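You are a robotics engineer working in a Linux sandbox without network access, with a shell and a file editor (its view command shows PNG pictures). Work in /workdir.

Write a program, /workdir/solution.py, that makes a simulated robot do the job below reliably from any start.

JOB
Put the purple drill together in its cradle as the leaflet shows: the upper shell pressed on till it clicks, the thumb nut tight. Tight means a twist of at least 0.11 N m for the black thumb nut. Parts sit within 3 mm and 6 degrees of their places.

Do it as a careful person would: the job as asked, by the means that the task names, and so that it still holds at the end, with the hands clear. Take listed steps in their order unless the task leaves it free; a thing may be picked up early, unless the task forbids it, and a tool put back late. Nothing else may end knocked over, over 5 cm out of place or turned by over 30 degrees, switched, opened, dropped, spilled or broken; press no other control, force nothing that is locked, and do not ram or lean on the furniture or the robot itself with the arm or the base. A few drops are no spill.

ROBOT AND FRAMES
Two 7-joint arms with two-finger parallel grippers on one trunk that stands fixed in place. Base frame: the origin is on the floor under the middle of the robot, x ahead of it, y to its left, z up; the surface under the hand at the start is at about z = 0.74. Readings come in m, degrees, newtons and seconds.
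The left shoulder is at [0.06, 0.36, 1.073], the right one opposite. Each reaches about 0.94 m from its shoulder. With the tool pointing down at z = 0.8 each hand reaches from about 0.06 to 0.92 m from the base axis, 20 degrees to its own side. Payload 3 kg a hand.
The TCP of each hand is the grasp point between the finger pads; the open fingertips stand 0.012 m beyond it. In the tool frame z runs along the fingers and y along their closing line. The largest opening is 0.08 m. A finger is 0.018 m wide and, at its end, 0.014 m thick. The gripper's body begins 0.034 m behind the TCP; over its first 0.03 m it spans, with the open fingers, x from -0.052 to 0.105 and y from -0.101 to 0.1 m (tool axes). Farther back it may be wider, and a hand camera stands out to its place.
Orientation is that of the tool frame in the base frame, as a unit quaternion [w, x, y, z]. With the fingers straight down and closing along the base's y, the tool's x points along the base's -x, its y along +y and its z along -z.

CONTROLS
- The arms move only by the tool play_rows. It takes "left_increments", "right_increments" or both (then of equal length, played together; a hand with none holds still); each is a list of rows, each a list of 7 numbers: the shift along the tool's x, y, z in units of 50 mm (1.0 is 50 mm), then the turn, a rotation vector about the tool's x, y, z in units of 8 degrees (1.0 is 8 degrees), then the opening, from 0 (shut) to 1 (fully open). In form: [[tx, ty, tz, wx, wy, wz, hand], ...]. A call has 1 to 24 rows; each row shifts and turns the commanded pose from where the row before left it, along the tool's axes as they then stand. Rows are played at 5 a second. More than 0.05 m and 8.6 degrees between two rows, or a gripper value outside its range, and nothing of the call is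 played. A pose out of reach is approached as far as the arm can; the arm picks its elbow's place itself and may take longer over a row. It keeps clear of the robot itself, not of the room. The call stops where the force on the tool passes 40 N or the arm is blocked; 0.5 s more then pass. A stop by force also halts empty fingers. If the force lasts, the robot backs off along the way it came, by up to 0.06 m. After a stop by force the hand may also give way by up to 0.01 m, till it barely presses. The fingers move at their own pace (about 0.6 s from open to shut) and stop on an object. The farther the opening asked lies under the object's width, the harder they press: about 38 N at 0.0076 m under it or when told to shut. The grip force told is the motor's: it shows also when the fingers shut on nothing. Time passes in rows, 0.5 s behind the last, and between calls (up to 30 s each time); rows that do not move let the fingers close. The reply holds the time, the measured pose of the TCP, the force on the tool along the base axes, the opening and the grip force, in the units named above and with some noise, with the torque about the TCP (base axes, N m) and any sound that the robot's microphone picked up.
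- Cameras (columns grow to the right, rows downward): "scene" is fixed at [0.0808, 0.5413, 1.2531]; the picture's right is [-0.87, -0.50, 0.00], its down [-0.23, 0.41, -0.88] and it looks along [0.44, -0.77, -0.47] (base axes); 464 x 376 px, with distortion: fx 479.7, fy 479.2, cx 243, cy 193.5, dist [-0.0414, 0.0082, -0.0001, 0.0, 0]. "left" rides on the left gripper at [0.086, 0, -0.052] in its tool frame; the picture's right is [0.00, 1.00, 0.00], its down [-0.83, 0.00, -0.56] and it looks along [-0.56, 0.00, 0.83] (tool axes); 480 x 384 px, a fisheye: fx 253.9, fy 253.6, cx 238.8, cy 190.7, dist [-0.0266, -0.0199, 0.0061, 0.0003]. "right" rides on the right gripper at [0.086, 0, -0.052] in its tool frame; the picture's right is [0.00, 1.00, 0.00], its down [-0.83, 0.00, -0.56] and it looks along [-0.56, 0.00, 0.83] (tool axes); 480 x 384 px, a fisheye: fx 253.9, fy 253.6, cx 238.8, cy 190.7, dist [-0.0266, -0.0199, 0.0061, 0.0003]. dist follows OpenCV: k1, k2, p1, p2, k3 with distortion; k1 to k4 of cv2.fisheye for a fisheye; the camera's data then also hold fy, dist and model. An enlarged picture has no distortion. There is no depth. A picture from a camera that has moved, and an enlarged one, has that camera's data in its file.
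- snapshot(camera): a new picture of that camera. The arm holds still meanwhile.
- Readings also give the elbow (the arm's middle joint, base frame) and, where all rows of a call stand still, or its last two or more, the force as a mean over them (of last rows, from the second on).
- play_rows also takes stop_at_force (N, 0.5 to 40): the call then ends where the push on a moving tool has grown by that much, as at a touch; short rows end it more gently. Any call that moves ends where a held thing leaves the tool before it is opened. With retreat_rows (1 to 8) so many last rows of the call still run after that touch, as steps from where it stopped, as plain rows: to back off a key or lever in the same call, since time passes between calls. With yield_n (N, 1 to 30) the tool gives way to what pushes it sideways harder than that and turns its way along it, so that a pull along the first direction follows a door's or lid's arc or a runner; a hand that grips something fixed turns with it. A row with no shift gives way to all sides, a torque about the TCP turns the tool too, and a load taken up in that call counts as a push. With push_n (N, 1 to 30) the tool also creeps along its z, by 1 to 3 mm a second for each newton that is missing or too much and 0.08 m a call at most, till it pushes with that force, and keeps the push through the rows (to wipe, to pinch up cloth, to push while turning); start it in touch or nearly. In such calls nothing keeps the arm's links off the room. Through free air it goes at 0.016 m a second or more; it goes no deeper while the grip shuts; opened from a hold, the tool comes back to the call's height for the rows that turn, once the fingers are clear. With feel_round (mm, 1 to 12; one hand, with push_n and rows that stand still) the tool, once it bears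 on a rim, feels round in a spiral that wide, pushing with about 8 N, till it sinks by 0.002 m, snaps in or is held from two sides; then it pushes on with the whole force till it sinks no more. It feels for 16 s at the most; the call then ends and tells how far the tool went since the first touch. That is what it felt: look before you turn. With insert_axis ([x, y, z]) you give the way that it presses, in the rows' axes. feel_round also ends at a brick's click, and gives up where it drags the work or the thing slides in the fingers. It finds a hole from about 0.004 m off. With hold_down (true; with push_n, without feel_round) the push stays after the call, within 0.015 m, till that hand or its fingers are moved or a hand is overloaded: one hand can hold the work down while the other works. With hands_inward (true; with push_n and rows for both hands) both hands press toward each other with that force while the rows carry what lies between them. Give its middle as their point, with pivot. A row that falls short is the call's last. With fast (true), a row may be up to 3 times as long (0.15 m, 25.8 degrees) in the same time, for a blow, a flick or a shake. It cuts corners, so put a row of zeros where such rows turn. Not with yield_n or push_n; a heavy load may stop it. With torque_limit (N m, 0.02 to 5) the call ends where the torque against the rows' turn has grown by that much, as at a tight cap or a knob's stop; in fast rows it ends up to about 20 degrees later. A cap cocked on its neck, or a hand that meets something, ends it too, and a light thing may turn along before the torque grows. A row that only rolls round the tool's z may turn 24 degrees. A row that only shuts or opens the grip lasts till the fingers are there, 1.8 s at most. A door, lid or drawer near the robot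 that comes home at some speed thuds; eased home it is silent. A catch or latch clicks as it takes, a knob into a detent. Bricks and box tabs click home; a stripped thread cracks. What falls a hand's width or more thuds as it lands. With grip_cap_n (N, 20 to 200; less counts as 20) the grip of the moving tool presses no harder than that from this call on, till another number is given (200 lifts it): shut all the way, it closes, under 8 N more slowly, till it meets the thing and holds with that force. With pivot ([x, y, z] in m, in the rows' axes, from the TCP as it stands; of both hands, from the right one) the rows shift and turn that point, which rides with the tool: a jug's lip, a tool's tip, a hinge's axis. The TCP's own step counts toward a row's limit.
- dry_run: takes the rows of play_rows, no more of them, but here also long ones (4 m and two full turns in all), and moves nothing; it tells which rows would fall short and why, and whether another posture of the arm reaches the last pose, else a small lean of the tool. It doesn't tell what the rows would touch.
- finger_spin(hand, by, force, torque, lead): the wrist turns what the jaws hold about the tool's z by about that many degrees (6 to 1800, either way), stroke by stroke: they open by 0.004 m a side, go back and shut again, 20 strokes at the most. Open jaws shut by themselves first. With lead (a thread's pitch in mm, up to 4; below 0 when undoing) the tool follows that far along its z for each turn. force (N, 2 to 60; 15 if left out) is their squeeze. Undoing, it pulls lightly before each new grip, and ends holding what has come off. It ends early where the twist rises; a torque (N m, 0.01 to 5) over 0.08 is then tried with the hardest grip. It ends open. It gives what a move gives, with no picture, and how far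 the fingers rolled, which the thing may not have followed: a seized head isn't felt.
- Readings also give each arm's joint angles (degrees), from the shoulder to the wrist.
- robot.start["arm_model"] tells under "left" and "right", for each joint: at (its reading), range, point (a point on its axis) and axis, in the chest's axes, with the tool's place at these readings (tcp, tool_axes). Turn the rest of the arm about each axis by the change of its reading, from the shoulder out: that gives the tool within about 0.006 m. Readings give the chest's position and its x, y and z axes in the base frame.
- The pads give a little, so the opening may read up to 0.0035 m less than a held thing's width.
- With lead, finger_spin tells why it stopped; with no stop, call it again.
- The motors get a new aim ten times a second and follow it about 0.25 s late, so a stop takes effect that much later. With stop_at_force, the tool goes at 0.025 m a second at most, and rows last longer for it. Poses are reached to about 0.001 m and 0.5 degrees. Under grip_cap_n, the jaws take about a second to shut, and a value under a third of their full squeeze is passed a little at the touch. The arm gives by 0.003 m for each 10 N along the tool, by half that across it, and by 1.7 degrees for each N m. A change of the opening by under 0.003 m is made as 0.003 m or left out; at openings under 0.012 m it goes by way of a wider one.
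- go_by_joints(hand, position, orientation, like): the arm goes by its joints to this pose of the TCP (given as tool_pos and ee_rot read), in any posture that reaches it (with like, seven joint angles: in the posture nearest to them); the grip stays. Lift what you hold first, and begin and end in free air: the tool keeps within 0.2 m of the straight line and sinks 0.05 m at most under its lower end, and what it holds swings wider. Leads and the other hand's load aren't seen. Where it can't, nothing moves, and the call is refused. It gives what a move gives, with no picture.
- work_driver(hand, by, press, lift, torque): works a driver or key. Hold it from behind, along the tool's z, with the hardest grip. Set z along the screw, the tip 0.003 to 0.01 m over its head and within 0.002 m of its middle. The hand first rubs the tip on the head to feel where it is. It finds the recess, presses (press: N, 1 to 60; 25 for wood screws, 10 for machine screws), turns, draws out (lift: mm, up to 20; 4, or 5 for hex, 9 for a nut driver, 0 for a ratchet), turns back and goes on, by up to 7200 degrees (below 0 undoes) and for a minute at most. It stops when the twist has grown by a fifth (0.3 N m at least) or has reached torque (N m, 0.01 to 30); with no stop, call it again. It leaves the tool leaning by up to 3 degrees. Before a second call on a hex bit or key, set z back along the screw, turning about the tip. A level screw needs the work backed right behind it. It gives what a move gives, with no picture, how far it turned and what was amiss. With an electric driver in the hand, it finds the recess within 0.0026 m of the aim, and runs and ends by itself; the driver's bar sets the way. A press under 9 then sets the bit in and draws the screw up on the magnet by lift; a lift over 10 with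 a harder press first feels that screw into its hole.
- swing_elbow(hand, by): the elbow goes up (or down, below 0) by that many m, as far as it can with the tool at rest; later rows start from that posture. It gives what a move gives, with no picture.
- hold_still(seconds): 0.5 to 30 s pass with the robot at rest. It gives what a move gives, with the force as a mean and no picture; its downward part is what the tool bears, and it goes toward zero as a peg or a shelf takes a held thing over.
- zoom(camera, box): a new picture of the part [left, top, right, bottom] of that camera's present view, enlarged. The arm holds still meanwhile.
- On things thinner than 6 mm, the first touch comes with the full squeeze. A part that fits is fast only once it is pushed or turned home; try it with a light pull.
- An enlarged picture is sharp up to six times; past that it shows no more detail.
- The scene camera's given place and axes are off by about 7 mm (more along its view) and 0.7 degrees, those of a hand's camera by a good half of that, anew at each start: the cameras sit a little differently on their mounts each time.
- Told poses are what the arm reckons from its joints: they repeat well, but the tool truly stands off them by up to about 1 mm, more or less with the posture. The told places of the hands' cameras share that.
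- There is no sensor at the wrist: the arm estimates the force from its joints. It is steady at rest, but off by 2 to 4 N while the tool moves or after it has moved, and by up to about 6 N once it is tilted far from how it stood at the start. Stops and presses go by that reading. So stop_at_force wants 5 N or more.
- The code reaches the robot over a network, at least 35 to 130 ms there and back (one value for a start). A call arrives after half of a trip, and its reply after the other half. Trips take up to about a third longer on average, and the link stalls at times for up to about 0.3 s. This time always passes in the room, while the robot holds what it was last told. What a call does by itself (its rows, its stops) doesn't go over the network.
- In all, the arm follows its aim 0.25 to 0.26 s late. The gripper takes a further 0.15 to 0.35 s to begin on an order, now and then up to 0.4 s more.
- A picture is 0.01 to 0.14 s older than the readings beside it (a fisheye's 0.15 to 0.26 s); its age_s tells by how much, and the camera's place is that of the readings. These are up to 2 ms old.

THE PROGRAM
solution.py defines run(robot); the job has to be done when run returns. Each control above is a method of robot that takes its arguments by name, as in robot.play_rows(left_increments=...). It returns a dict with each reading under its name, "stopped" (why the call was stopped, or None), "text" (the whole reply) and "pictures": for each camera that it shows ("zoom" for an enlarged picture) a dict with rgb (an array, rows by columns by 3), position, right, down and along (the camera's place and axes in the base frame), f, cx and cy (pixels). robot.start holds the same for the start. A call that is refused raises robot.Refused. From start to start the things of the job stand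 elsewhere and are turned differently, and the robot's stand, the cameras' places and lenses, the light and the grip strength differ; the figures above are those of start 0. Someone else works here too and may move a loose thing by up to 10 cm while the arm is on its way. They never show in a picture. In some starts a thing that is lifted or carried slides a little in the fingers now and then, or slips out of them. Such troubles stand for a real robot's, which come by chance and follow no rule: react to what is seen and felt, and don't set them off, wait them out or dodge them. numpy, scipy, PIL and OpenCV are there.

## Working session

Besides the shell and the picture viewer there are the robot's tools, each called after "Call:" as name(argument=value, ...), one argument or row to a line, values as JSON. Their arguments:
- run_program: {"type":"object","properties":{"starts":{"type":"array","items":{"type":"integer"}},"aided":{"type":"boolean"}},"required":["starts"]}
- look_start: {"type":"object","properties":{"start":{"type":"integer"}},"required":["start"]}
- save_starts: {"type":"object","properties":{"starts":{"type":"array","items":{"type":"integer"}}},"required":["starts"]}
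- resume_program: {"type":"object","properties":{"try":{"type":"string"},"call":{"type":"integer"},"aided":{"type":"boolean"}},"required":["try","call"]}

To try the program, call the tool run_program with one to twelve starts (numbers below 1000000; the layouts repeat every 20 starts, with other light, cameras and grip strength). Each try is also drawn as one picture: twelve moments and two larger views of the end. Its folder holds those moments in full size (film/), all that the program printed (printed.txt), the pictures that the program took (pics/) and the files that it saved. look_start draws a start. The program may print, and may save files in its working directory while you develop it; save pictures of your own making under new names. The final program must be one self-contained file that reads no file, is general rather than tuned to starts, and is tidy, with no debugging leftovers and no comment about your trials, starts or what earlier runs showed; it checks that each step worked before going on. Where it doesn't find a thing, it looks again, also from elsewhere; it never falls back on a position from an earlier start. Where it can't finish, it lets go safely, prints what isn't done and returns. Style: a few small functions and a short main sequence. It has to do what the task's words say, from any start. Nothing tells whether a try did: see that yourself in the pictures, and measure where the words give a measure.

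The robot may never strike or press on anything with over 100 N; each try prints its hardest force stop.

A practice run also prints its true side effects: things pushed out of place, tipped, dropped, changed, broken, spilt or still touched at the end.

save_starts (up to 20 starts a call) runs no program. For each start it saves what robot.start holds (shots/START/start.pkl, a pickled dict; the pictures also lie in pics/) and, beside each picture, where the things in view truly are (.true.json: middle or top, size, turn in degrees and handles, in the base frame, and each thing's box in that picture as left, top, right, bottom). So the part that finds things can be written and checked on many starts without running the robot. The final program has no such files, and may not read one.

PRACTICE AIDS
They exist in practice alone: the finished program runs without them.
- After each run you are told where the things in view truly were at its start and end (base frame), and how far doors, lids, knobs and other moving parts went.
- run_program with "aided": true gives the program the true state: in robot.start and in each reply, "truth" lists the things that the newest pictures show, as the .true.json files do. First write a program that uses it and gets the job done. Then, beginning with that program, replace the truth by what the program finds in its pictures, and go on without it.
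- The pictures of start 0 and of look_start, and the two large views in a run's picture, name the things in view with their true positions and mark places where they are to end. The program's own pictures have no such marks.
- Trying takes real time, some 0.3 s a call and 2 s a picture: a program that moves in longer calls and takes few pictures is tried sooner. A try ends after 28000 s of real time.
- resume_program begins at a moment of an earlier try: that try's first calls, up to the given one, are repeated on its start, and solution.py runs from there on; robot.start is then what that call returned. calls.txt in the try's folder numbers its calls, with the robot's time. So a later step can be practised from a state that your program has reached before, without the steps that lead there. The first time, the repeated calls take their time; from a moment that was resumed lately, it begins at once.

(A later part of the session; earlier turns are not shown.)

```bash
cd /workdir && ls -la . src tmp && wc -l src/*.py && cat src/a_geometry.py src/b_models.py
```

```text
.:
total 132
drwxr-xr-x  8 agent agent  4096 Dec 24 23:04 .
drwxr-xr-x 22 root  root   4096 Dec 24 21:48 ..
-rw-r--r--  1 agent agent  3032 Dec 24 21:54 base.py
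-rw-r--r--  1 agent agent  1821 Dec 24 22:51 dev.py
-rw-r--r--  1 agent agent   840 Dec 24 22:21 ex1.py
-rw-r--r--  1 agent agent  1943 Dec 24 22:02 m1.py
-rw-r--r--  1 agent agent  1155 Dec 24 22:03 m2.py
-rw-r--r--  1 agent agent  2769 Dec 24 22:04 m3.py
-rw-r--r--  1 agent agent   775 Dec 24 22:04 m4.py
-rw-r--r--  1 agent agent   801 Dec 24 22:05 m5.py
-rw-r--r--  1 agent agent   831 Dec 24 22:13 m6.py
-rw-r--r--  1 agent agent   820 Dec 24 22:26 mkdata.py
-rw-r--r--  1 agent agent   610 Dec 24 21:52 mont.py
-rw-r--r--  1 agent agent  6739 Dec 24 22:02 off.py
drwxr-xr-x  2 agent agent  4096 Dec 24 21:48 pics
drwxr-xr-x 28 agent agent  4096 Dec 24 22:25 runs
drwxr-xr-x 22 agent agent  4096 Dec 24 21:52 shots
-rw-r--r--  1 agent agent 17491 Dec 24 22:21 solution.py
drwxr-xr-x  2 agent agent  4096 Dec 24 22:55 src
drwxr-xr-x  3 agent agent  4096 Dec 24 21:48 start0
-rw-r--r--  1 agent agent  1434 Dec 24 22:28 t1.py
-rw-r--r--  1 agent agent   944 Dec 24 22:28 t2.py
-rw-r--r--  1 agent agent  1239 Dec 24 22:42 t3.py
-rw-r--r--  1 agent agent   802 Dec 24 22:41 t4.py
-rw-r--r--  1 agent agent   923 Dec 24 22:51 t5.py
-rw-r--r--  1 agent agent  1346 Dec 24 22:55 t6.py
-rw-r--r--  1 agent agent  1178 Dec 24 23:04 t7.py
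drwxr-xr-x  2 agent agent  4096 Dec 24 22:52 tmp

src:
total 64
drwxr-xr-x 2 agent agent  4096 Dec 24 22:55 .
drwxr-xr-x 8 agent agent  4096 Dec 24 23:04 ..
-rw-r--r-- 1 agent agent  7743 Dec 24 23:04 a_geometry.py
-rw-r--r-- 1 agent agent  7319 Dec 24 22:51 b_models.py
-rw-r--r-- 1 agent agent 13351 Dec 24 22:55 c_vision.py
-rw-r--r-- 1 agent agent  6291 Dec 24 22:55 d_arm.py
-rw-r--r-- 1 agent agent 12525 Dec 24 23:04 e_bench.py

tmp:
total 127108
drwxr-xr-x 2 agent agent      4096 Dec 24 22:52 .
drwxr-xr-x 8 agent agent      4096 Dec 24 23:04 ..
-rw-r--r-- 1 agent agent    579186 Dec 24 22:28 S.pkl
-rw-r--r-- 1 agent agent   1007435 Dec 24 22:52 a.png
-rw-r--r-- 1 agent agent   1859819 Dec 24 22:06 b.png
-rw-r--r-- 1 agent agent   2260360 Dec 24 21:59 c.png
-rw-r--r-- 1 agent agent   7199814 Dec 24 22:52 clutter.pkl
-rw-r--r-- 1 agent agent       515 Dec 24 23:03 o1
-rw-r--r-- 1 agent agent       236 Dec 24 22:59 o2
-rw-r--r-- 1 agent agent    866767 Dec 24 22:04 p0.png
-rw-r--r-- 1 agent agent    769622 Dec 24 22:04 p1.png
-rw-r--r-- 1 agent agent    713231 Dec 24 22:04 p2.png
-rw-r--r-- 1 agent agent    769872 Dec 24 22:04 p3.png
-rw-r--r-- 1 agent agent    662746 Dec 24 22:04 p4.png
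-rw-r--r-- 1 agent agent    633231 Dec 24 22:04 p5.png
-rw-r--r-- 1 agent agent    727532 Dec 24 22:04 p6.png
-rw-r--r-- 1 agent agent    679572 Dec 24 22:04 p7.png
-rw-r--r-- 1 agent agent    644109 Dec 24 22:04 p8.png
-rw-r--r-- 1 agent agent     29657 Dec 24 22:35 prof
-rw-r--r-- 1 agent agent 110707308 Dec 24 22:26 survey.pkl
  199 src/a_geometry.py
  131 src/b_models.py
  241 src/c_vision.py
  138 src/d_arm.py
  251 src/e_bench.py
  960 total
"""Put the purple drill together in its cradle.

Lengths are in mm and angles in degrees. A pose is a 4 x 4 matrix in the base frame.
Every part has a small 3-D model. It is found by its colours, measured by fitting the
model's edges to enlarged hand-camera pictures, and measured again in the fingers.
"""
from dataclasses import dataclass, replace
from itertools import product

import cv2
import numpy as np
from numpy.linalg import inv, norm
from scipy.ndimage import maximum_filter
from scipy.optimize import least_squares
from scipy.spatial import ConvexHull, KDTree
from scipy.spatial.transform import Rotation


class Trouble(Exception):
    """The job cannot go on."""


class Mishap(Exception):
    """A step went wrong and may be tried again."""


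# ---------------------------------------------------------------- geometry

def frame(x=0, y=0, z=0, rx=0, ry=0, rz=0):
    """The pose with this shift and this rotation vector."""
    pose = np.eye(4)
    pose[:3, :3] = cv2.Rodrigues(np.radians([rx, ry, rz], dtype=float))[0]
    pose[:3, 3] = x, y, z
    return pose


def unframe(pose):
    return np.r_[pose[:3, 3], Rotation.from_matrix(pose[:3, :3]).as_rotvec(degrees=True)]


def moved(pose, points):
    return points @ pose[:3, :3].T + pose[:3, 3]


def raised(pose, height):
    return frame(z=height) @ pose


def apart(a, b):
    """Distance and angle between two poses."""
    step = unframe(inv(a) @ b)
    return norm(step[:3]), norm(step[3:])


def box(x0, x1, y0, y1, z0, z1):
    return np.array(list(product((x0, x1), (y0, y1), (z0, z1))), float)


def block(x0, x1, y0, y1, z0, z1, trim=0.2):
    """A box whose rounded edges make it look a little smaller."""
    return box(x0 + trim, x1 - trim, y0 + trim, y1 - trim, z0 + trim, z1 - trim)


def ring(x, y, z, radius, start=0, end=360):
    a = np.radians(np.linspace(start, end, round((end - start) / 9) + 1))
    return np.c_[x + radius * np.cos(a), y + radius * np.sin(a), np.full(len(a), z)]


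def rod(x0, x1, radius, end_radius=None):
    """A cylinder or cone along x."""
    return np.vstack([ring(0, 0, x0, radius), ring(0, 0, x1, end_radius or radius)])[:, [2, 0, 1]]


def post(x, y, radius, z0, z1):
    return np.vstack([ring(x, y, z0, radius), ring(x, y, z1, radius)])


def prism(corners, z0, z1):
    return np.array([(x, y, z) for x, y in corners for z in (z0, z1)], float)


def slab(x0, x1, y0, y1, z0, z1, radius):
    """A box with round upright corners."""
    return np.vstack([post(x, y, radius, z0, z1)
                      for x in (x0 + radius, x1 - radius) for y in (y0 + radius, y1 - radius)])


def line(z, *corners):
    return np.array([(x, y, z) for x, y in corners], float)


def rectangle(x0, x1, y0, y1, z):
    return line(z, (x0, y0), (x1, y0), (x1, y1), (x0, y1), (x0, y0))


def skin(solid, step=3):
    """Points all over the surface of a convex solid."""
    points = []
    for a, b, c in solid[ConvexHull(solid).simplices]:
        n = int(max(norm(a - b), norm(b - c), norm(c - a)) / step) + 1
        i, j = np.triu_indices(n + 1)
        points.append(a + np.outer(j / n, b - a) + np.outer(i / n, c - b))
    points = np.vstack(points)
    return points[np.unique(np.round(points / (0.5 * step)), axis=0, return_index=True)[1]]


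class Solid:
    """A coloured convex body: its corners, its faces (outward normal and offset) and a ball around it."""

    def __init__(self, colour, corners, faces=None):
        self.colour, self.corners = colour, corners
        self.faces = np.unique(ConvexHull(corners).equations.round(5), axis=0) if faces is None else faces
        self.centre = corners.mean(0)
        self.radius = norm(corners - self.centre, axis=1).max()

    def at(self, pose):
        return Solid(self.colour, moved(pose, self.corners), self.faces @ inv(pose))


def hidden(points, eye, solids):
    """Which points lie behind one of these solids, seen from eye."""
    covered = np.zeros(len(points), bool)
    rays = (points - eye) / norm(points - eye, axis=1, keepdims=True)
    for solid in solids:
        way = solid.centre - eye
        near = np.flatnonzero(way @ way - (rays @ way) ** 2 < solid.radius ** 2)
        normals, offsets = solid.faces[:, :3], solid.faces[:, 3] + 0.05
        here, there = points[near] @ normals.T + offsets, normals @ eye + offsets
        cut = here / (here - there + 1e-12)
        enter = np.where((here > 0) & (there < 0), cut, 0).max(1)
        leave = np.where((here < 0) & (there > 0), cut, 1).min(1)
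        covered[near] |= (enter < leave) & ~((here > 0) & (there > 0)).any(1)
    return covered


def hull_edges(solid):
    """Each edge of a convex solid with the normals of the two faces that meet there."""
    hull = ConvexHull(solid)
    normals = hull.equations[:, :3]
    for face, k in product(range(len(normals)), range(3)):
        other = hull.neighbors[face, k]
        if other > face and normals[face] @ normals[other] < 0.9999:
            yield *solid[np.delete(hull.simplices[face], k)], normals[face], normals[other]


class Shape:
    """Coloured convex solids. Those in `crisp` show their edges, and so do the lines in `marks`."""

    def __init__(self, crisp=(), soft=(), marks=()):
        self.solids = [Solid(*solid) for solid in (*soft, *crisp)]
        self.colours = sorted({solid.colour for solid in self.solids})
        self.corners = np.vstack([solid.corners for solid in self.solids])
        self.length = np.ptp(self.corners, axis=0).max()
        self.skin = np.vstack([skin(solid.corners) for solid in self.solids])
        up = np.array([0, 0, 1.])
        edges = [(*edge, edge[2] @ edge[3] < 0.9) for _, solid in crisp for edge in hull_edges(solid)]
        edges += [(a, b, up, up, True) for mark in marks for a, b in zip(mark, mark[1:])]
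        samples = []
        for a, b, one, other, sharp in edges:
            length = norm(b - a)
            margin, n = (1 / length if length > 6 else 0), max(1, int(length / 1.2))
            samples += [(a + (b - a) * (margin + (1 - 2 * margin) * (i + 0.5) / n), (b - a) / length,
                         one, other, sharp) for i in range(n)]
        self.points, self.tangents, self.one, self.other, self.sharp = map(np.array, zip(*samples))

    def edges_from(self, eye):
        """The edge points that can be seen from eye, and their directions."""
        one, other = (((eye - self.points) * normal).sum(1) > 0 for normal in (self.one, self.other))
        shown = np.flatnonzero((one != other) | (one & self.sharp))
        shown = shown[~hidden(self.points[shown], eye, self.solids)]
        return self.points[shown], self.tangents[shown]

    def at(self, pose):
        return [solid.at(pose) for solid in self.solids]

    def bottom(self, pose):
        return moved(pose, self.corners)[:, 2].min()



def clearance(pose, boxes, points, most=12.5):
    """The least distance from the boxes (x0, x1, y0, y1, z0, z1 about pose) to the points; below 0 inside."""
    points = (pose[:3, :3].T @ (points - pose[:3, 3]).T)
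    for limits in boxes:
        near = points[:, points[2] < limits[5] + most]
        near = near[:, (near[0] > limits[0] - most) & (near[0] < limits[1] + most)
                    & (near[1] > limits[2] - most) & (near[1] < limits[3] + most)].T
        if len(near):
            outside = np.maximum(limits[::2] - near, near - limits[1::2])
            most = min(most, (norm(np.maximum(outside, 0), axis=1) + np.minimum(outside.max(1), 0)).min())
        if most < 0:
            break
    return most


def tops(points, step=2):
    """The highest of these points in each little square."""
    points = points[np.argsort(-points[:, 2])]
    return points[np.unique(np.floor(points[:, :2] / step) @ [1e4, 1], return_index=True)[1]]

# ---------------------------------------------------------------- the drill
# The lower shell's frame lies in its top face, x toward the chuck and y toward the head.

SHELL_HEIGHT = 38
STUD = (-46, -78.5)
HEAD = slab(-69, 69, 40.5, 98.5, 0, 1, 6)[:, :2]
FOOT = slab(-62, 47, -98.5, -58.5, 0, 1, 6)[:, :2]
NECK = [(-30, 41), (20, 41), (20, 3), (9, -11), (-30, 18)]
HANDLE = [(-30, 18), (10, -5), (2.5, -59), (-44, -59)]

LOWER_SHELL = Shape(
    crisp=[('grey', post(*STUD, 2.45, 0, 48.5))],
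    soft=[('wood', slab(-88.5, 88, 21, 118, -38, -9, 28)), ('wood', box(70, 112, 30, 109, -38, -9)),
          ('wood', slab(-81, 66.5, -118, -39, -38, -9, 24)),
          ('wood', prism([(-49, 22), (39, 22), (39, -5), (25, -40), (-59, -40)], -38, -9)),
          *[('purple', prism(outline, -9, 0)) for outline in (HEAD, FOOT, NECK, HANDLE)]],
    marks=[line(0, (4.6, 63), (4.6, 50.9), (-60.6, 50.9), (-60.6, 88.1), (4.6, 88.1), (4.6, 76)),
           line(0, (7.9, 63), (7.9, 46.9), (61.6, 46.9), (61.6, 57)),
           line(0, (7.9, 76), (7.9, 92.1), (61.6, 92.1), (61.6, 82)),
           rectangle(-11.6, 13.6, 34.4, 44.6, 0), rectangle(-29.6, -6.4, -53.1, -11.9, 0),
           line(0, (9.6, 31.1), (-19.6, 31.1), (-19.6, -2.1), (9.6, -2.1), (9.6, 6)),
           line(0, (-26, -92.1), (-31.6, -92.1), (-31.6, -70.9), (7.6, -70.9), (7.6, -92.1), (2, -92.1)),
           line(0, (39.6, -68.9), (22.4, -68.9), (22.4, -88.1), (39.6, -88.1)),
           line(0, (-54, 98.5), (62, 98.5)), line(0, (-69, 56), (-69, 84)),
           line(0, (69, 46), (69, 57)), line(0, (69, 82), (69, 92)),
           line(0, (30, 40.5), (62, 40.5)), line(0, (-54, 40.5), (-38, 40.5)),
           line(0, (12, -58.5), (40, -58.5)), line(0, (-62, -92), (-62, -65)),
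           line(0, (-54, -98.5), (-27, -98.5)), line(0, (3, -98.5), (40, -98.5)),
           line(0, (47, -72), (47, -64)), line(0, (47, -93), (47, -85))])

GEARBOX = Shape(crisp=[
    ('grey', block(-68.5, -62.3, -22, -5, -22, 22)), ('grey', block(-68.5, -62.3, 5, 22, -22, 22)),
    ('grey', block(-62.8, -56.5, -22, 22, -22, 22)), ('grey', rod(-56.7, -16.4, 22)),
    ('grey', rod(-30.4, -26.3, 22.2)), ('grey', rod(-16.4, -6.4, 11)), ('black', rod(-6.4, 15.6, 21.5)),
    ('black', rod(19.5, 51.5, 19)), ('grey', rod(51.5, 68.5, 18.9, 11.3))])

MOTOR = Shape(crisp=[
    ('black', rod(-35.6, -31.6, 16.3)), ('grey', rod(-31.6, 24, 18)), ('grey', rod(-15, 11.1, 18.15)),
    ('black', block(23.8, 28, -18, 18, -18, 18)), ('yellow', rod(27.8, 35.1, 3.9))],
    marks=[rectangle(-28, -20.9, -4, 4, 18.1)])

TRIGGER = Shape(crisp=[('black', block(-14, 14, -16, 16, -12, 12)), ('red', block(13.6, 39, -8.2, 13.1, -6.6, 6.2))],
                soft=[('grey', box(-10, 10, -11, 11, 11.8, 11.9))], marks=[rectangle(-10, 10, -11, 11, 12)])

SLIDER_BARS = [('red', block(-7, 7, -4.6, 4.6, -27, 27)), ('red', block(-12, 12, -4.6, 4.6, -5, 5))]
STAND_BLOCK = ('wood', slab(-25, 25, -20, 20, -29, -5, 4))
SLIDER, STAND, SLIDER_IN_STAND = Shape(SLIDER_BARS), Shape([STAND_BLOCK]), Shape([STAND_BLOCK, *SLIDER_BARS])

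BOARD = Shape(crisp=[('green', block(-10.8, 10.8, -20, 20, -11, 3)),
                     *[('grey', box(-9.9, 9.9, 4.5 * k - 1, 4.5 * k + 1, 2.8, 11)) for k in range(-4, 5)]])

LIGHT = Shape(crisp=[('grey', block(-8.1, 8.1, -9.1, 9.1, -9.8, 9.6)), ('yellow', block(7.6, 18, -5.1, 5.1, -4.6, 4.2))])

CONTACTS = Shape(crisp=[('blue', block(-19, 19, -10.1, 10.1, -11, 10.7)),
                        *[('yellow', box(x - 0.8, x + 0.8, -24.9, -9.8, -5.3, 4.7)) for x in (-10, 10)]])

UPPER_SHELL = Shape(
    crisp=[('purple', post(-27, -78.5, 2.4, 20.2, 28))],
    soft=[('purple', np.vstack([prism(outline, 0, top - 8), prism(0.86 * (outline - np.mean(outline, 0))
                                                                  + np.mean(outline, 0), top - 1, top)]))
          for outline, top in ((HEAD, 26), (FOOT, 20), (np.array(NECK), 20), (np.array(HANDLE), 20))],
    marks=[rectangle(0, 50, 64.6, 78.6, 26.15), ring(*STUD, 20.3, 3.17),
           np.array([(-6.6, 34.5, 22.7), (8.6, 34.5, 22.7), (8.6, 44.7, 25.8), (-6.6, 44.7, 25.8), (-6.6, 34.5, 22.7)]),
           np.vstack([ring(-8.5, -4.5, 20.2, 8.55, -16, 164), ring(-20.5, -46.5, 20.2, 8.55, 164, 344),
                      ring(-8.5, -4.5, 20.2, 8.55, -16, -7)[:1]]),
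           *[rectangle(x - 49, x - 46.6, y - 4, y + 4, 26.15) for x in range(0, 25, 6) for y in (61.5, 77.5)]])

HOLDER = Shape(crisp=[('orange', slab(-32, 32, -9, 9, -5.9, 5.9, 5))],
               marks=[ring(-23, 0, 5.9, 3.2), ring(-4, 0, 5.9, 3.2), line(5.9, (20, -2.3), (4, -2.3), (4, 2.3), (20, 2.3))])

NUT = Shape(crisp=[('black', post(0, 0, 11.05, -3.5, 8.8)), ('black', post(0, 0, 5.5, -9, -3.5))],
            marks=[ring(0, 0, 8.8, 3.65)])


@dataclass
class Grip:
    """The fingers close along the part's y, turned by yaw, and reach past point by one of the depths."""
    point: tuple
    yaw: float
    width: float
    depths: tuple
    cost: float = 0
    rolls: tuple = (0,)


@dataclass(eq=False)
class Part:
    """A part, its seat in the lower shell's frame, and where it is now.

    It goes into its seat from the height entry, and may be let go up to drop above it.
    It looks the same after each of its turns.
    """
    name: str
    shape: Shape
    seat: tuple
    entry: float
    drop: float
    grips: list
    turns: tuple = (0,)
    pose: np.ndarray = None


def drill_parts():
    """The parts in the leaflet's order."""
    rolls = (0, -6, 6, -12, 12, -18, 18, -24, 24)
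    return [
        Part('gearbox', GEARBOX, (77, 69.5, 0), 22, 14,
             [Grip((4.5, 0, 0), 0, 43, (6, 4), 0, rolls), Grip((31, 0, 0), 0, 38, (6, 4), 12, rolls),
              Grip((-42, 0, 0), 0, 44, (6, 4), 16, rolls)]),
        Part('motor', MOTOR, (-24, 69.5, 0), 18, 15, [Grip((-2, 0, 0), 0, 36.2, (5.5, 4), 0, rolls)]),
        Part('trigger switch', TRIGGER, (-5, 14.5, 0), 12, 5,
             [Grip((0, 0, 12), 0, 32, (10.5, 8)), Grip((26, 2.5, 6), 0, 21.3, (10,), 20)]),
        Part('direction slider', SLIDER, (1, 39.5, 0), 27, 4,
             [Grip((0, y, 27), 90, 14, (13, 10), 0) for y in (-3, 3)]
             + [Grip((x, 0, 27), 0, 9.2, (7,), 15) for x in (-3, 3)], (0, 180)),
        Part('speed board', BOARD, (-18, -32.5, 0), 11, 4,
             [Grip((0, 0, 11), 90, 20, (7,)), Grip((0, 0, 11), 0, 40, (17,), 10)], (0, 180)),
        Part('work light', LIGHT, (31, -78.5, 0), 10, 4,
             [Grip((0, 0, 9.8), 0, 18.2, (8.5,)), Grip((-2, 0, 9.8), 90, 16.2, (4.5,), 15),
              Grip((5, 0, 9.8), 90, 26, (15,), 15)]),
        Part('contact block', CONTACTS, (-12, -81.5, 0), 11, 4,
             [Grip((0, 0, 10.7), 0, 20.2, (5,)), Grip((0, 0, 10.7), 90, 38, (17,), 10)]),
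        Part('upper shell', UPPER_SHELL, (0, 0, 0), 49, 0,
             [Grip((-14.5, -20, 20), -9, 43, (17,)), Grip((-17.5, -38, 20), -9, 44, (17,), 8),
              Grip((28, -78.5, 20), 0, 40, (17,), 30), Grip((-48, 69.5, 20), 0, 58, (17,), 30),
              Grip((42, 69.5, 20), 0, 58, (17,), 30)]),
        Part('bit holder', HOLDER, (-23, -78.5, 26.3), 29, 3,
             [Grip((x, 0, 6), 0, 18, (10,), abs(x - 6) / 3) for x in (6, 20, -12)]),
        Part('thumb nut', NUT, (*STUD, 41.3), 17, 0,
             [Grip((0, 0, 9), yaw, 22, (10,)) for yaw in range(0, 180, 15)], tuple(range(0, 360, 15)))]
```

```bash
cd /workdir && cat src/c_vision.py src/d_arm.py
```

```text
# ---------------------------------------------------------------- pictures

# Each colour is a stretch in log(red / green), log(blue / green), counted from the mat's colour.
COLOURS = {'mat': ((0, 0), (0.02, 0.01), 0.05), 'green': ((-0.15, -0.13), (-0.9, -0.5), 0.08),
           'grey': ((0.19, 0.16), (0.13, 0.1), 0.05), 'black': ((0.2, 0.14), (0.13, 0.07), 0.05),
           'red': ((0.62, 0.1), (1.35, -0.1), 0.14), 'blue': ((-0.02, 0.42), (-0.5, 0.6), 0.11),
           'yellow': ((0.18, -0.17), (0.35, -1.5), 0.11), 'orange': ((0.36, -0.15), (0.75, -0.8), 0.11),
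           'purple': ((0.28, 0.33), (0.45, 0.6), 0.06), 'wood': ((0.33, -0.14), (0.6, -0.27), 0.08)}
CELL = 2
ON_TABLE = (4, 4, 0.2, 0.1, 0.1, 5)

def camera_pose(picture):
    axes = np.array([picture[key] for key in ('right', 'down', 'along')]).T
    return frame(*1000 * np.array(picture['position']), *Rotation.from_matrix(axes).as_rotvec(degrees=True))


def sample(image, pixels):
    pixels = pixels.astype(np.float32)
    return cv2.remap(image, pixels[..., 0], pixels[..., 1], cv2.INTER_LINEAR, borderMode=cv2.BORDER_REPLICATE)


class View:
    """An enlarged picture of a hand camera."""

    def __init__(self, arm, picture):
        self.arm, self.told = arm, camera_pose(picture)
        self.f, self.middle = picture['f'], np.array([picture['cx'], picture['cy']])
        self.image = cv2.GaussianBlur(picture['rgb'].astype(np.float32), (0, 0), 0.7)
        self.size = np.array(self.image.shape[1::-1])
        self.tool = self.told @ inv(arm.mount)
        level = np.log(self.image[::6, ::6] + 8).reshape(-1, 3)
        self.mat = np.median(level, axis=0) if arm.mat is None else arm.mat
        alike = np.ptp(level - self.mat, axis=1) < 0.08
        if alike.mean() > 0.1:
            self.mat = arm.mat = np.median(level[alike], axis=0)
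        self.fingers = [Solid('black', box(*limits)).at(self.tool) for limits in hand_boxes(arm.opening)[:6]]

    @property
    def pose(self):
        return self.told @ self.arm.camera_error

    def pixels(self, points):
        seen = moved(inv(self.pose), points)
        return seen[..., :2] / np.maximum(seen[..., 2:], 1) * self.f + self.middle

    def inside(self, pixels, margin=4):
        return ((pixels > margin) & (pixels < self.size - margin)).all(-1)


def find_edges(image, pixels, normals, width):
    """How far along its normal each pixel lies from the likeliest edge, and how clear that edge is."""
    steps = np.arange(-np.ceil(3 * width) - 2, np.ceil(3 * width) + 2.1, 0.5)
    across = pixels[:, None] + steps[:, None] * normals[:, None]
    profile = sum(sample(image, across + k * normals[:, None, ::-1] * [1, -1]) for k in (-1.5, 0, 1.5)) / 3
    slope = norm(profile[:, 3:] - profile[:, :-3], axis=2)
    before, peak, after, steps = slope[:, :-2], slope[:, 1:-1], slope[:, 2:], steps[1:-4] + 0.75
    merit = ((peak >= after) & (peak > before)) * peak ** 2 / (peak ** 2 + 300) * np.exp(-0.5 * (steps / width) ** 2)
    best = np.arange(len(pixels)), merit.argmax(1)
    bend = np.minimum(before[best] - 2 * peak[best] + after[best], -1e-6)
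    return steps[best[1]] + np.clip(0.25 * (before[best] - after[best]) / bend, -0.5, 0.5), merit[best]


def edges_in(view, shape, pose, others):
    """The shape's edge points that this view shows, and their directions."""
    eye = view.pose[:3, 3]
    points, tangents = shape.edges_from(moved(inv(pose), eye))
    placed = moved(pose, points)
    shown = view.inside(view.pixels(placed)) & ~hidden(placed, eye, [*others, *view.fingers])
    return points[shown], tangents[shown]


def edge_equations(view, points, tangents, pose, width):
    """What the edges in a view say about a small move of the shape, and of the camera."""
    pixels = view.pixels(moved(pose, points))
    normals = (view.pixels(moved(pose, points + 0.1 * tangents)) - pixels)[:, ::-1] * [1, -1]
    normals /= norm(normals, axis=1, keepdims=True) + 1e-12
    to_camera = inv(view.pose) @ pose
    seen = moved(to_camera, points)
    scale = view.f / seen[:, 2:]
    offsets, merit = find_edges(view.image, pixels, normals, max(1.0, width * np.median(scale)))
    pull = scale * np.c_[normals, -(normals * seen[:, :2]).sum(1) / seen[:, 2]]
    own = pull @ to_camera[:3, :3]
    rows = np.c_[own, np.radians(np.cross(points, own)), -pull, -np.radians(np.cross(seen, pull))]
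    return rows, offsets, merit


def fit(shape, pose, views, slack, others=(), width=2.0, calibrate=False):
    """The pose at which the shape's edges lie on those in the views, and how well they do (0 to 1).

    slack says how far the given pose may be off along and about its own axes, width how far (mm)
    to look for an edge. With calibrate, the camera's place on the hand is corrected too.
    """
    weights = 1 / np.r_[slack, [4, 4, 4, 0.5, 0.5, 0.5] if calibrate else [1e-6] * 6]
    total = np.zeros(12)
    for widths in np.geomspace(width, 0.4, 6), (0.3, 0.25, 0.25):
        edges = [(view, *edges_in(view, shape, pose, others)) for view in views]
        edges = [shown for shown in edges if len(shown[1]) > 15]
        if not edges:
            return pose, 0.0
        for width in widths:
            rows, offsets, merit = map(np.concatenate, zip(*(edge_equations(*e, pose, width) for e in edges)))
            trust = np.sqrt(merit) / 3
            step = np.linalg.lstsq(np.r_[rows * trust[:, None], np.diag(weights)],
                                   np.r_[offsets * trust, -weights * total], rcond=None)[0]
            total += step
            pose = pose @ frame(*step[:6])
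            if calibrate:
                views[0].arm.camera_error = views[0].arm.camera_error @ frame(*step[6:])
    return pose, merit.sum() / (len(merit) + 5)


def colour_maps(image, mat):
    """For each colour, how well each pixel matches it (0 to 1)."""
    level = np.log(image + 8) - mat
    tint, light = level[..., ::2] - level[..., 1:2], level.mean(-1)
    maps = {}
    for name, (a, b, spread) in COLOURS.items():
        a, way = np.float32(a), np.float32(np.subtract(b, a))
        off = tint - a - np.clip((tint - a) @ way / (way @ way), 0, 1)[..., None] * way
        maps[name] = np.exp(-0.5 * (off ** 2).sum(-1) / (spread * np.clip(0.5 - light, 1, 2)) ** 2)
    maps['mat'] *= np.clip(3 * light + 3.7, 0, 1)
    maps['grey'] *= np.clip(1.5 * light + 1, 0.2, 1)
    maps['black'] *= np.clip(0.7 - 2 * light, 0.1, 1)
    maps['grey'] = np.maximum(maps['grey'], (image.min(-1) > 215) & (image.max(-1) > 245))
    maps['green'] = np.max([maps['green'], 0.5 * maps['grey'], 0.5 * maps['black']], axis=0)
    return maps


class Chart:
    """The colours of a view, laid out on a level grid a little over the table."""

    def __init__(self, view, table):
        self.view, self.eye, self.height = view, view.pose[:3, 3], table + 12
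        rays = np.c_[(box(0, view.size[0], 0, view.size[1], 0, 0)[:, :2] - view.middle) / view.f, np.ones(8)]
        rays = rays @ view.pose[:3, :3].T
        rim = self.eye[:2] + rays[:, :2] / np.maximum(-rays[:, 2:], 0.7) * (self.eye[2] - self.height)
        self.origin = rim.min(0)
        self.size = tuple(np.int32(np.ptp(rim, axis=0) / CELL)[::-1])
        pixels = view.pixels(self.places(np.dstack(np.indices(self.size)[::-1])))
        self.seen = view.inside(pixels, 1) & ~self.cover(view.fingers)
        self.colours = colour_maps(sample(view.image, pixels), view.mat)

    def places(self, cells):
        return np.insert(self.origin + CELL * cells, 2, self.height, axis=-1)

    def cells(self, points):
        stretch = (self.eye[2] - self.height) / np.maximum(self.eye[2] - points[..., 2:], 5)
        return (self.eye[:2] + (points - self.eye)[..., :2] * stretch - self.origin) / CELL

    def cover(self, solids):
        """Where these solids stand in the view."""
        canvas = np.zeros(self.size, np.uint8)
        for solid in solids:
            cv2.fillConvexPoly(canvas, cv2.convexHull(np.int32(self.cells(solid.corners).round())), 1)
        return canvas > 0

    def stencil(self, shape, pose):
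        """Where each colour of the shape would show, and the mat around it; also the corner cell of that."""
        solids = sorted(shape.at(pose), key=lambda solid: -norm(solid.centre - self.eye))
        cells = self.cells(moved(pose, shape.corners))
        corner = np.int32(cells.min(0)) - 4
        canvas = np.zeros(np.int32(cells.max(0) - corner + 6)[::-1], np.uint8)
        for solid in solids:
            cv2.fillConvexPoly(canvas, cv2.convexHull(np.int32((self.cells(solid.corners) - corner).round())),
                               1 + shape.colours.index(solid.colour))
        masks = {colour: canvas == k for k, colour in enumerate(shape.colours, 1) if (canvas == k).any()}
        masks['mat'] = (cv2.dilate(canvas, np.ones((5, 5))) > 0) & (canvas == 0)
        return masks, corner

    def evidence(self, shape, others):
        """The colour maps for this shape, undecided where other things hide the view."""
        open_view = self.seen & ~self.cover(others)
        maps = {colour: np.where(open_view, self.colours[colour], 0.25) for colour in shape.colours}
        maps['mat'] = np.where(open_view, self.colours['mat'], 0.6)
        return {colour: np.float32(image) for colour, image in maps.items()}

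    def match(self, shape, pose, maps, reach):
        """How well the colours fit, for each shift of the pose by up to reach cells."""
        masks, corner = self.stencil(shape, pose)
        size = np.add(masks['mat'].shape[::-1], 2 * reach)
        total = weights = 0
        for colour, mask in masks.items():
            patch = cv2.warpAffine(maps[colour], np.c_[np.eye(2), reach - corner], tuple(size),
                                   flags=cv2.INTER_NEAREST, borderValue=0.6 if colour == 'mat' else 0.25)
            weight = np.sqrt(mask.sum())
            total += weight * np.log(0.1 + cv2.matchTemplate(patch, np.float32(mask / mask.sum()), cv2.TM_CCORR))
            weights += weight
        return np.exp(total / weights) - 0.1

    def candidates(self, shape, rest, maps):
        """The likeliest poses of the shape, going by its colours, when it lies as rest does."""
        if any((maps[colour] > 0.4).sum() < 3 for colour in shape.colours if colour not in ('grey', 'yellow')):
            return
        middle, reach = self.origin + CELL * np.array(self.size[::-1]) / 2, max(self.size) // 2
        rough = np.max([self.match(shape, frame(*middle, rz=yaw) @ rest, maps, reach)
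                        for yaw in range(0, 360, 20)], axis=0)
        for _ in range(3):
            _, best, _, cell = cv2.minMaxLoc(rough)
            if best < 0.38:
                return
            cv2.circle(rough, cell, int(0.5 * shape.length / CELL), 0, -1)
            spot, found = middle + CELL * (np.array(cell) - reach), []
            for yaw in range(0, 360, 8):
                _, merit, _, shift = cv2.minMaxLoc(self.match(shape, frame(*spot, rz=yaw) @ rest, maps, 9))
                found.append((merit, frame(*spot + CELL * (np.array(shift) - 9), rz=yaw) @ rest))
            merits = np.array([merit for merit, _ in found])
            peaks = (merits == maximum_filter(merits, 5, mode='wrap')) & (merits > max(0.45, 0.85 * merits.max()))
            yield from (found[k][1] for k in np.argsort(-merits * peaks)[:4] if peaks[k])


def search(shape, rests, charts, others, guesses=()):
    """The matches for the shape in these charts, the best first: each a merit (0 to 1) and a pose."""
    matches = []
    for chart in charts:
        maps = chart.evidence(shape, others)
        for pose in [*guesses, *(pose for rest in rests for pose in chart.candidates(shape, rest, maps))]:
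            pose, edges = fit(shape, pose, [chart.view], ON_TABLE, others, width=2.5)
            matches.append((edges * chart.match(shape, pose, maps, 1).max(), pose))
    return sorted((match for match in matches if match[0] > 0.2), key=lambda match: -match[0])


def clutter(charts, known, table, behind):
    """Points on what stands on the mat besides the known solids. Paper beyond x = behind is a leaning leaflet."""
    grid = np.dstack([*np.mgrid[200:1100:5, -800:700:5], np.full((180, 300), table + 12)]).astype(float)
    seen, busy, paper = np.zeros((3, 180, 300))
    for chart in charts:
        bare = np.maximum(chart.colours['mat'], chart.colours['green'] > 0.55) > 0.1
        bare |= cv2.dilate(np.uint8(chart.cover(known)), np.ones((11, 11))) > 0
        layers = np.float32(np.dstack([chart.seen, ~bare, chart.colours['grey']]) * chart.seen[..., None])
        layers = sample(np.pad(layers, ((1, 1), (1, 1), (0, 0))), chart.cells(grid) + 1)
        seen, busy, paper = seen + layers[..., 0], busy + layers[..., 1], paper + layers[..., 2]
    busy = cv2.morphologyEx(np.uint8((seen > 0.9) & (busy > 0.8 * seen)), cv2.MORPH_OPEN, np.ones((3, 3))) > 0
    paper = (busy & (cv2.blur(busy * paper / (seen + 1e-9), (21, 9)) > 0.27) & (grid[..., 0] > behind))
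    depth = 5 * np.cumsum(np.cumsum(paper, axis=0) > 0, axis=0)
    busy |= (depth > 0) & (depth < 200)
    grid[..., 2] = table + np.where(depth > 0, np.minimum(1.95 * depth, 270), 72)
    walls = grid[busy & (cv2.erode(np.uint8(busy), np.ones((3, 3))) == 0)]
    points = np.vstack([grid[busy], *(walls - [0, 0, drop] for drop in range(15, 270, 15))])
    return points[points[:, 2] > table]

# ---------------------------------------------------------------- arms

DOWN = frame(ry=180)


def tool_pose(position, yaw, lean=(0, 0)):
    """The tool pointing down, turned by yaw, then leant about the base's x and y."""
    return frame(*position, *lean) @ frame(rz=yaw) @ DOWN


def lean_of(pose):
    axis = np.cross([0, 0, -1], pose[:3, 2])[:2]
    return axis / (norm(axis) + 1e-12) * np.degrees(np.arccos(np.clip(-pose[2, 2], -1, 1)))


def hand_boxes(opening):
    """The hand as boxes in the tool frame: x0, x1, y0, y1, z0, z1."""
    finger = np.array([(-9, 9, 0, 14.5, -8, 12), (-10, 10, 8, 21, -13, -5), (-11, 11, 8, 27, -34, -13)])
    finger = finger + np.array([0, 0, 1, 1, 0, 0]) * opening / 2
    body = [(-24, 24, -104, 104, -64, -34), (-33, 33, -104, 104, -100, -52), (-53, -29, -18, 18, -72, -38),
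            (66, 106, -17, 17, -75, -34), (25, 80, -8, 8, -100, -55), (-75, 75, -105, 105, -140, -100),
            (-60, 60, -60, 60, -300, -140)]
    return np.vstack([finger, finger[:, [0, 1, 3, 2, 4, 5]] * [1, 1, -1, -1, 1, 1], body])


class Arm:
    """One arm with its gripper and its camera."""

    def __init__(self, robot, side):
        self.robot, self.side = robot, side
        self.sign = 1 if side == 'left' else -1
        start = robot.start
        self.shoulder = 1000 * np.add(start['chest position'], start['arm_model'][side]['point'][0])
        self.note(start)
        self.aim, self.grip = self.pose, 80
        self.lens = start['pictures'][side]
        self.mounts = [inv(self.pose) @ camera_pose(self.lens)]
        self.camera_error = np.eye(4)
        self.mat = self.shell = self.load = self.held = None

    def note(self, reply):
        w, x, y, z = reply[self.side + '_ee_rot']
        self.pose = frame(*1000 * np.array(reply[self.side + '_tool_pos']),
                          *Rotation.from_quat([x, y, z, w]).as_rotvec(degrees=True))
        self.opening = 1000 * reply[self.side + '_opening']
        self.reply = reply
        return reply

    @property
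    def mount(self):
        """Where the robot says that the camera sits on the tool."""
        return frame(*np.median([unframe(mount) for mount in self.mounts], axis=0))

    def spare_reach(self, pose):
        joint = moved(pose, np.array([0, 0, -207])) - self.shoulder
        along = joint @ pose[:3, 2]
        return 719 - np.hypot(along, np.sqrt(joint @ joint - along ** 2) - 88)

    def wrist_yaw(self, pose):
        """The tool's yaw, unwound as the wrist holds it, and how far that is from the wrist's middle."""
        out = pose[:3, 3] - self.shoulder
        middle = np.degrees(np.arctan2(out[1], out[0])) - 45 * self.sign
        yaw = unframe(frame(0, 0, 0, *-lean_of(pose)) @ pose @ DOWN)[5]
        off = (yaw - middle + 180) % 360 - 180
        return middle + off, abs(off)

    def reaches(self, pose):
        return self.spare_reach(pose) > 10 and self.wrist_yaw(pose)[1] < 157

    def drawn_in(self, pose, spare=25):
        """The pose, brought nearer to the shoulder if it is too far out."""
        while self.spare_reach(pose) < spare:
            way = (self.shoulder - pose[:3, 3])[:2]
            pose = frame(*5 * way / norm(way)) @ pose
        return pose

    def line(self, start, goal, step):
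        """Evenly spaced poses from start to goal that keep the wrist within its range."""
        a, b = (np.r_[pose[:3, 3], self.wrist_yaw(pose)[0], lean_of(pose)] for pose in (start, goal))
        n = int(max(norm(b[:3] - a[:3]) / step, (abs(b[3] - a[3]) + norm(b[4:] - a[4:])) / 7.5)) + 1
        return [tool_pose(v[:3], v[3], v[4:]) for v in np.linspace(a, b, n + 1)[1:]]

    def play(self, poses, **options):
        """Lead the tool through the poses. Returns why it was stopped, or None."""
        rows = []
        for pose in poses:
            rows.append([*map(float, unframe(inv(self.aim) @ pose) / [50, 50, 50, 8, 8, 8]), self.grip / 80])
            self.aim = pose
        for i in range(0, len(rows), 24):
            reply = self.note(self.robot.play_rows(**{self.side + '_increments': rows[i:i + 24]}, **options))
            if reply['stopped']:
                self.aim = self.pose
                return reply['stopped']
        slack = unframe(inv(self.aim) @ self.pose)
        self.aim = self.aim @ frame(*0.3 * slack)
        return None

    def move(self, goal, step=40, **options):
        return self.play(self.line(self.aim, goal, step), **options)

    def go(self, stops):
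        """Move through free air by way of these poses."""
        stopped = self.play([pose for a, b in zip([self.aim, *stops], stops) for pose in self.line(a, b, 40)])
        if stopped:
            raise Mishap(f'the {self.side} arm was stopped: {stopped}')

    def settle(self, goal, points, within=0.25):
        """Repeat a move until these points, which ride with the tool, are level with their goal."""
        for _ in range(12):
            self.go([goal])
            if np.abs(moved(self.pose, points) - moved(goal, points))[:, :2].max() < within:
                return

        self.grip = float(np.clip(opening, 0, 80))
        self.play([self.aim])

    def rest(self, seconds=0.5):
        return self.note(self.robot.hold_still(seconds=seconds))

    def look(self, points):
        """An enlarged picture of the place where these points are."""
        self.rest()
        lens, (height, width) = self.lens, self.lens['rgb'].shape[:2]
        seen = moved(inv(self.pose @ self.mount @ self.camera_error), points)
        side = norm(seen[:, :2], axis=1, keepdims=True) + 1e-9
        angle = np.minimum(np.arctan2(side, seen[:, 2:]), 1)
        angle *= np.polyval([*lens['dist'][::-1], 1], angle ** 2)
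        pixels = seen[:, :2] / side * angle * lens['f'] + [lens['cx'], lens['cy']]
        middle = np.clip((pixels.min(0) + pixels.max(0)) / 2, 30, [width - 30, height - 30])
        half = np.maximum(np.ptp(pixels, axis=0) / 2 + 8, 30)
        corners = np.clip([middle - half, middle + half], 0, [width, height])
        picture = self.robot.zoom(camera=self.side, box=[int(v) for v in corners.ravel()])['pictures']['zoom']
        if self.shell is None:
            self.mounts.append(inv(self.pose) @ camera_pose(picture))
        return View(self, picture)
```

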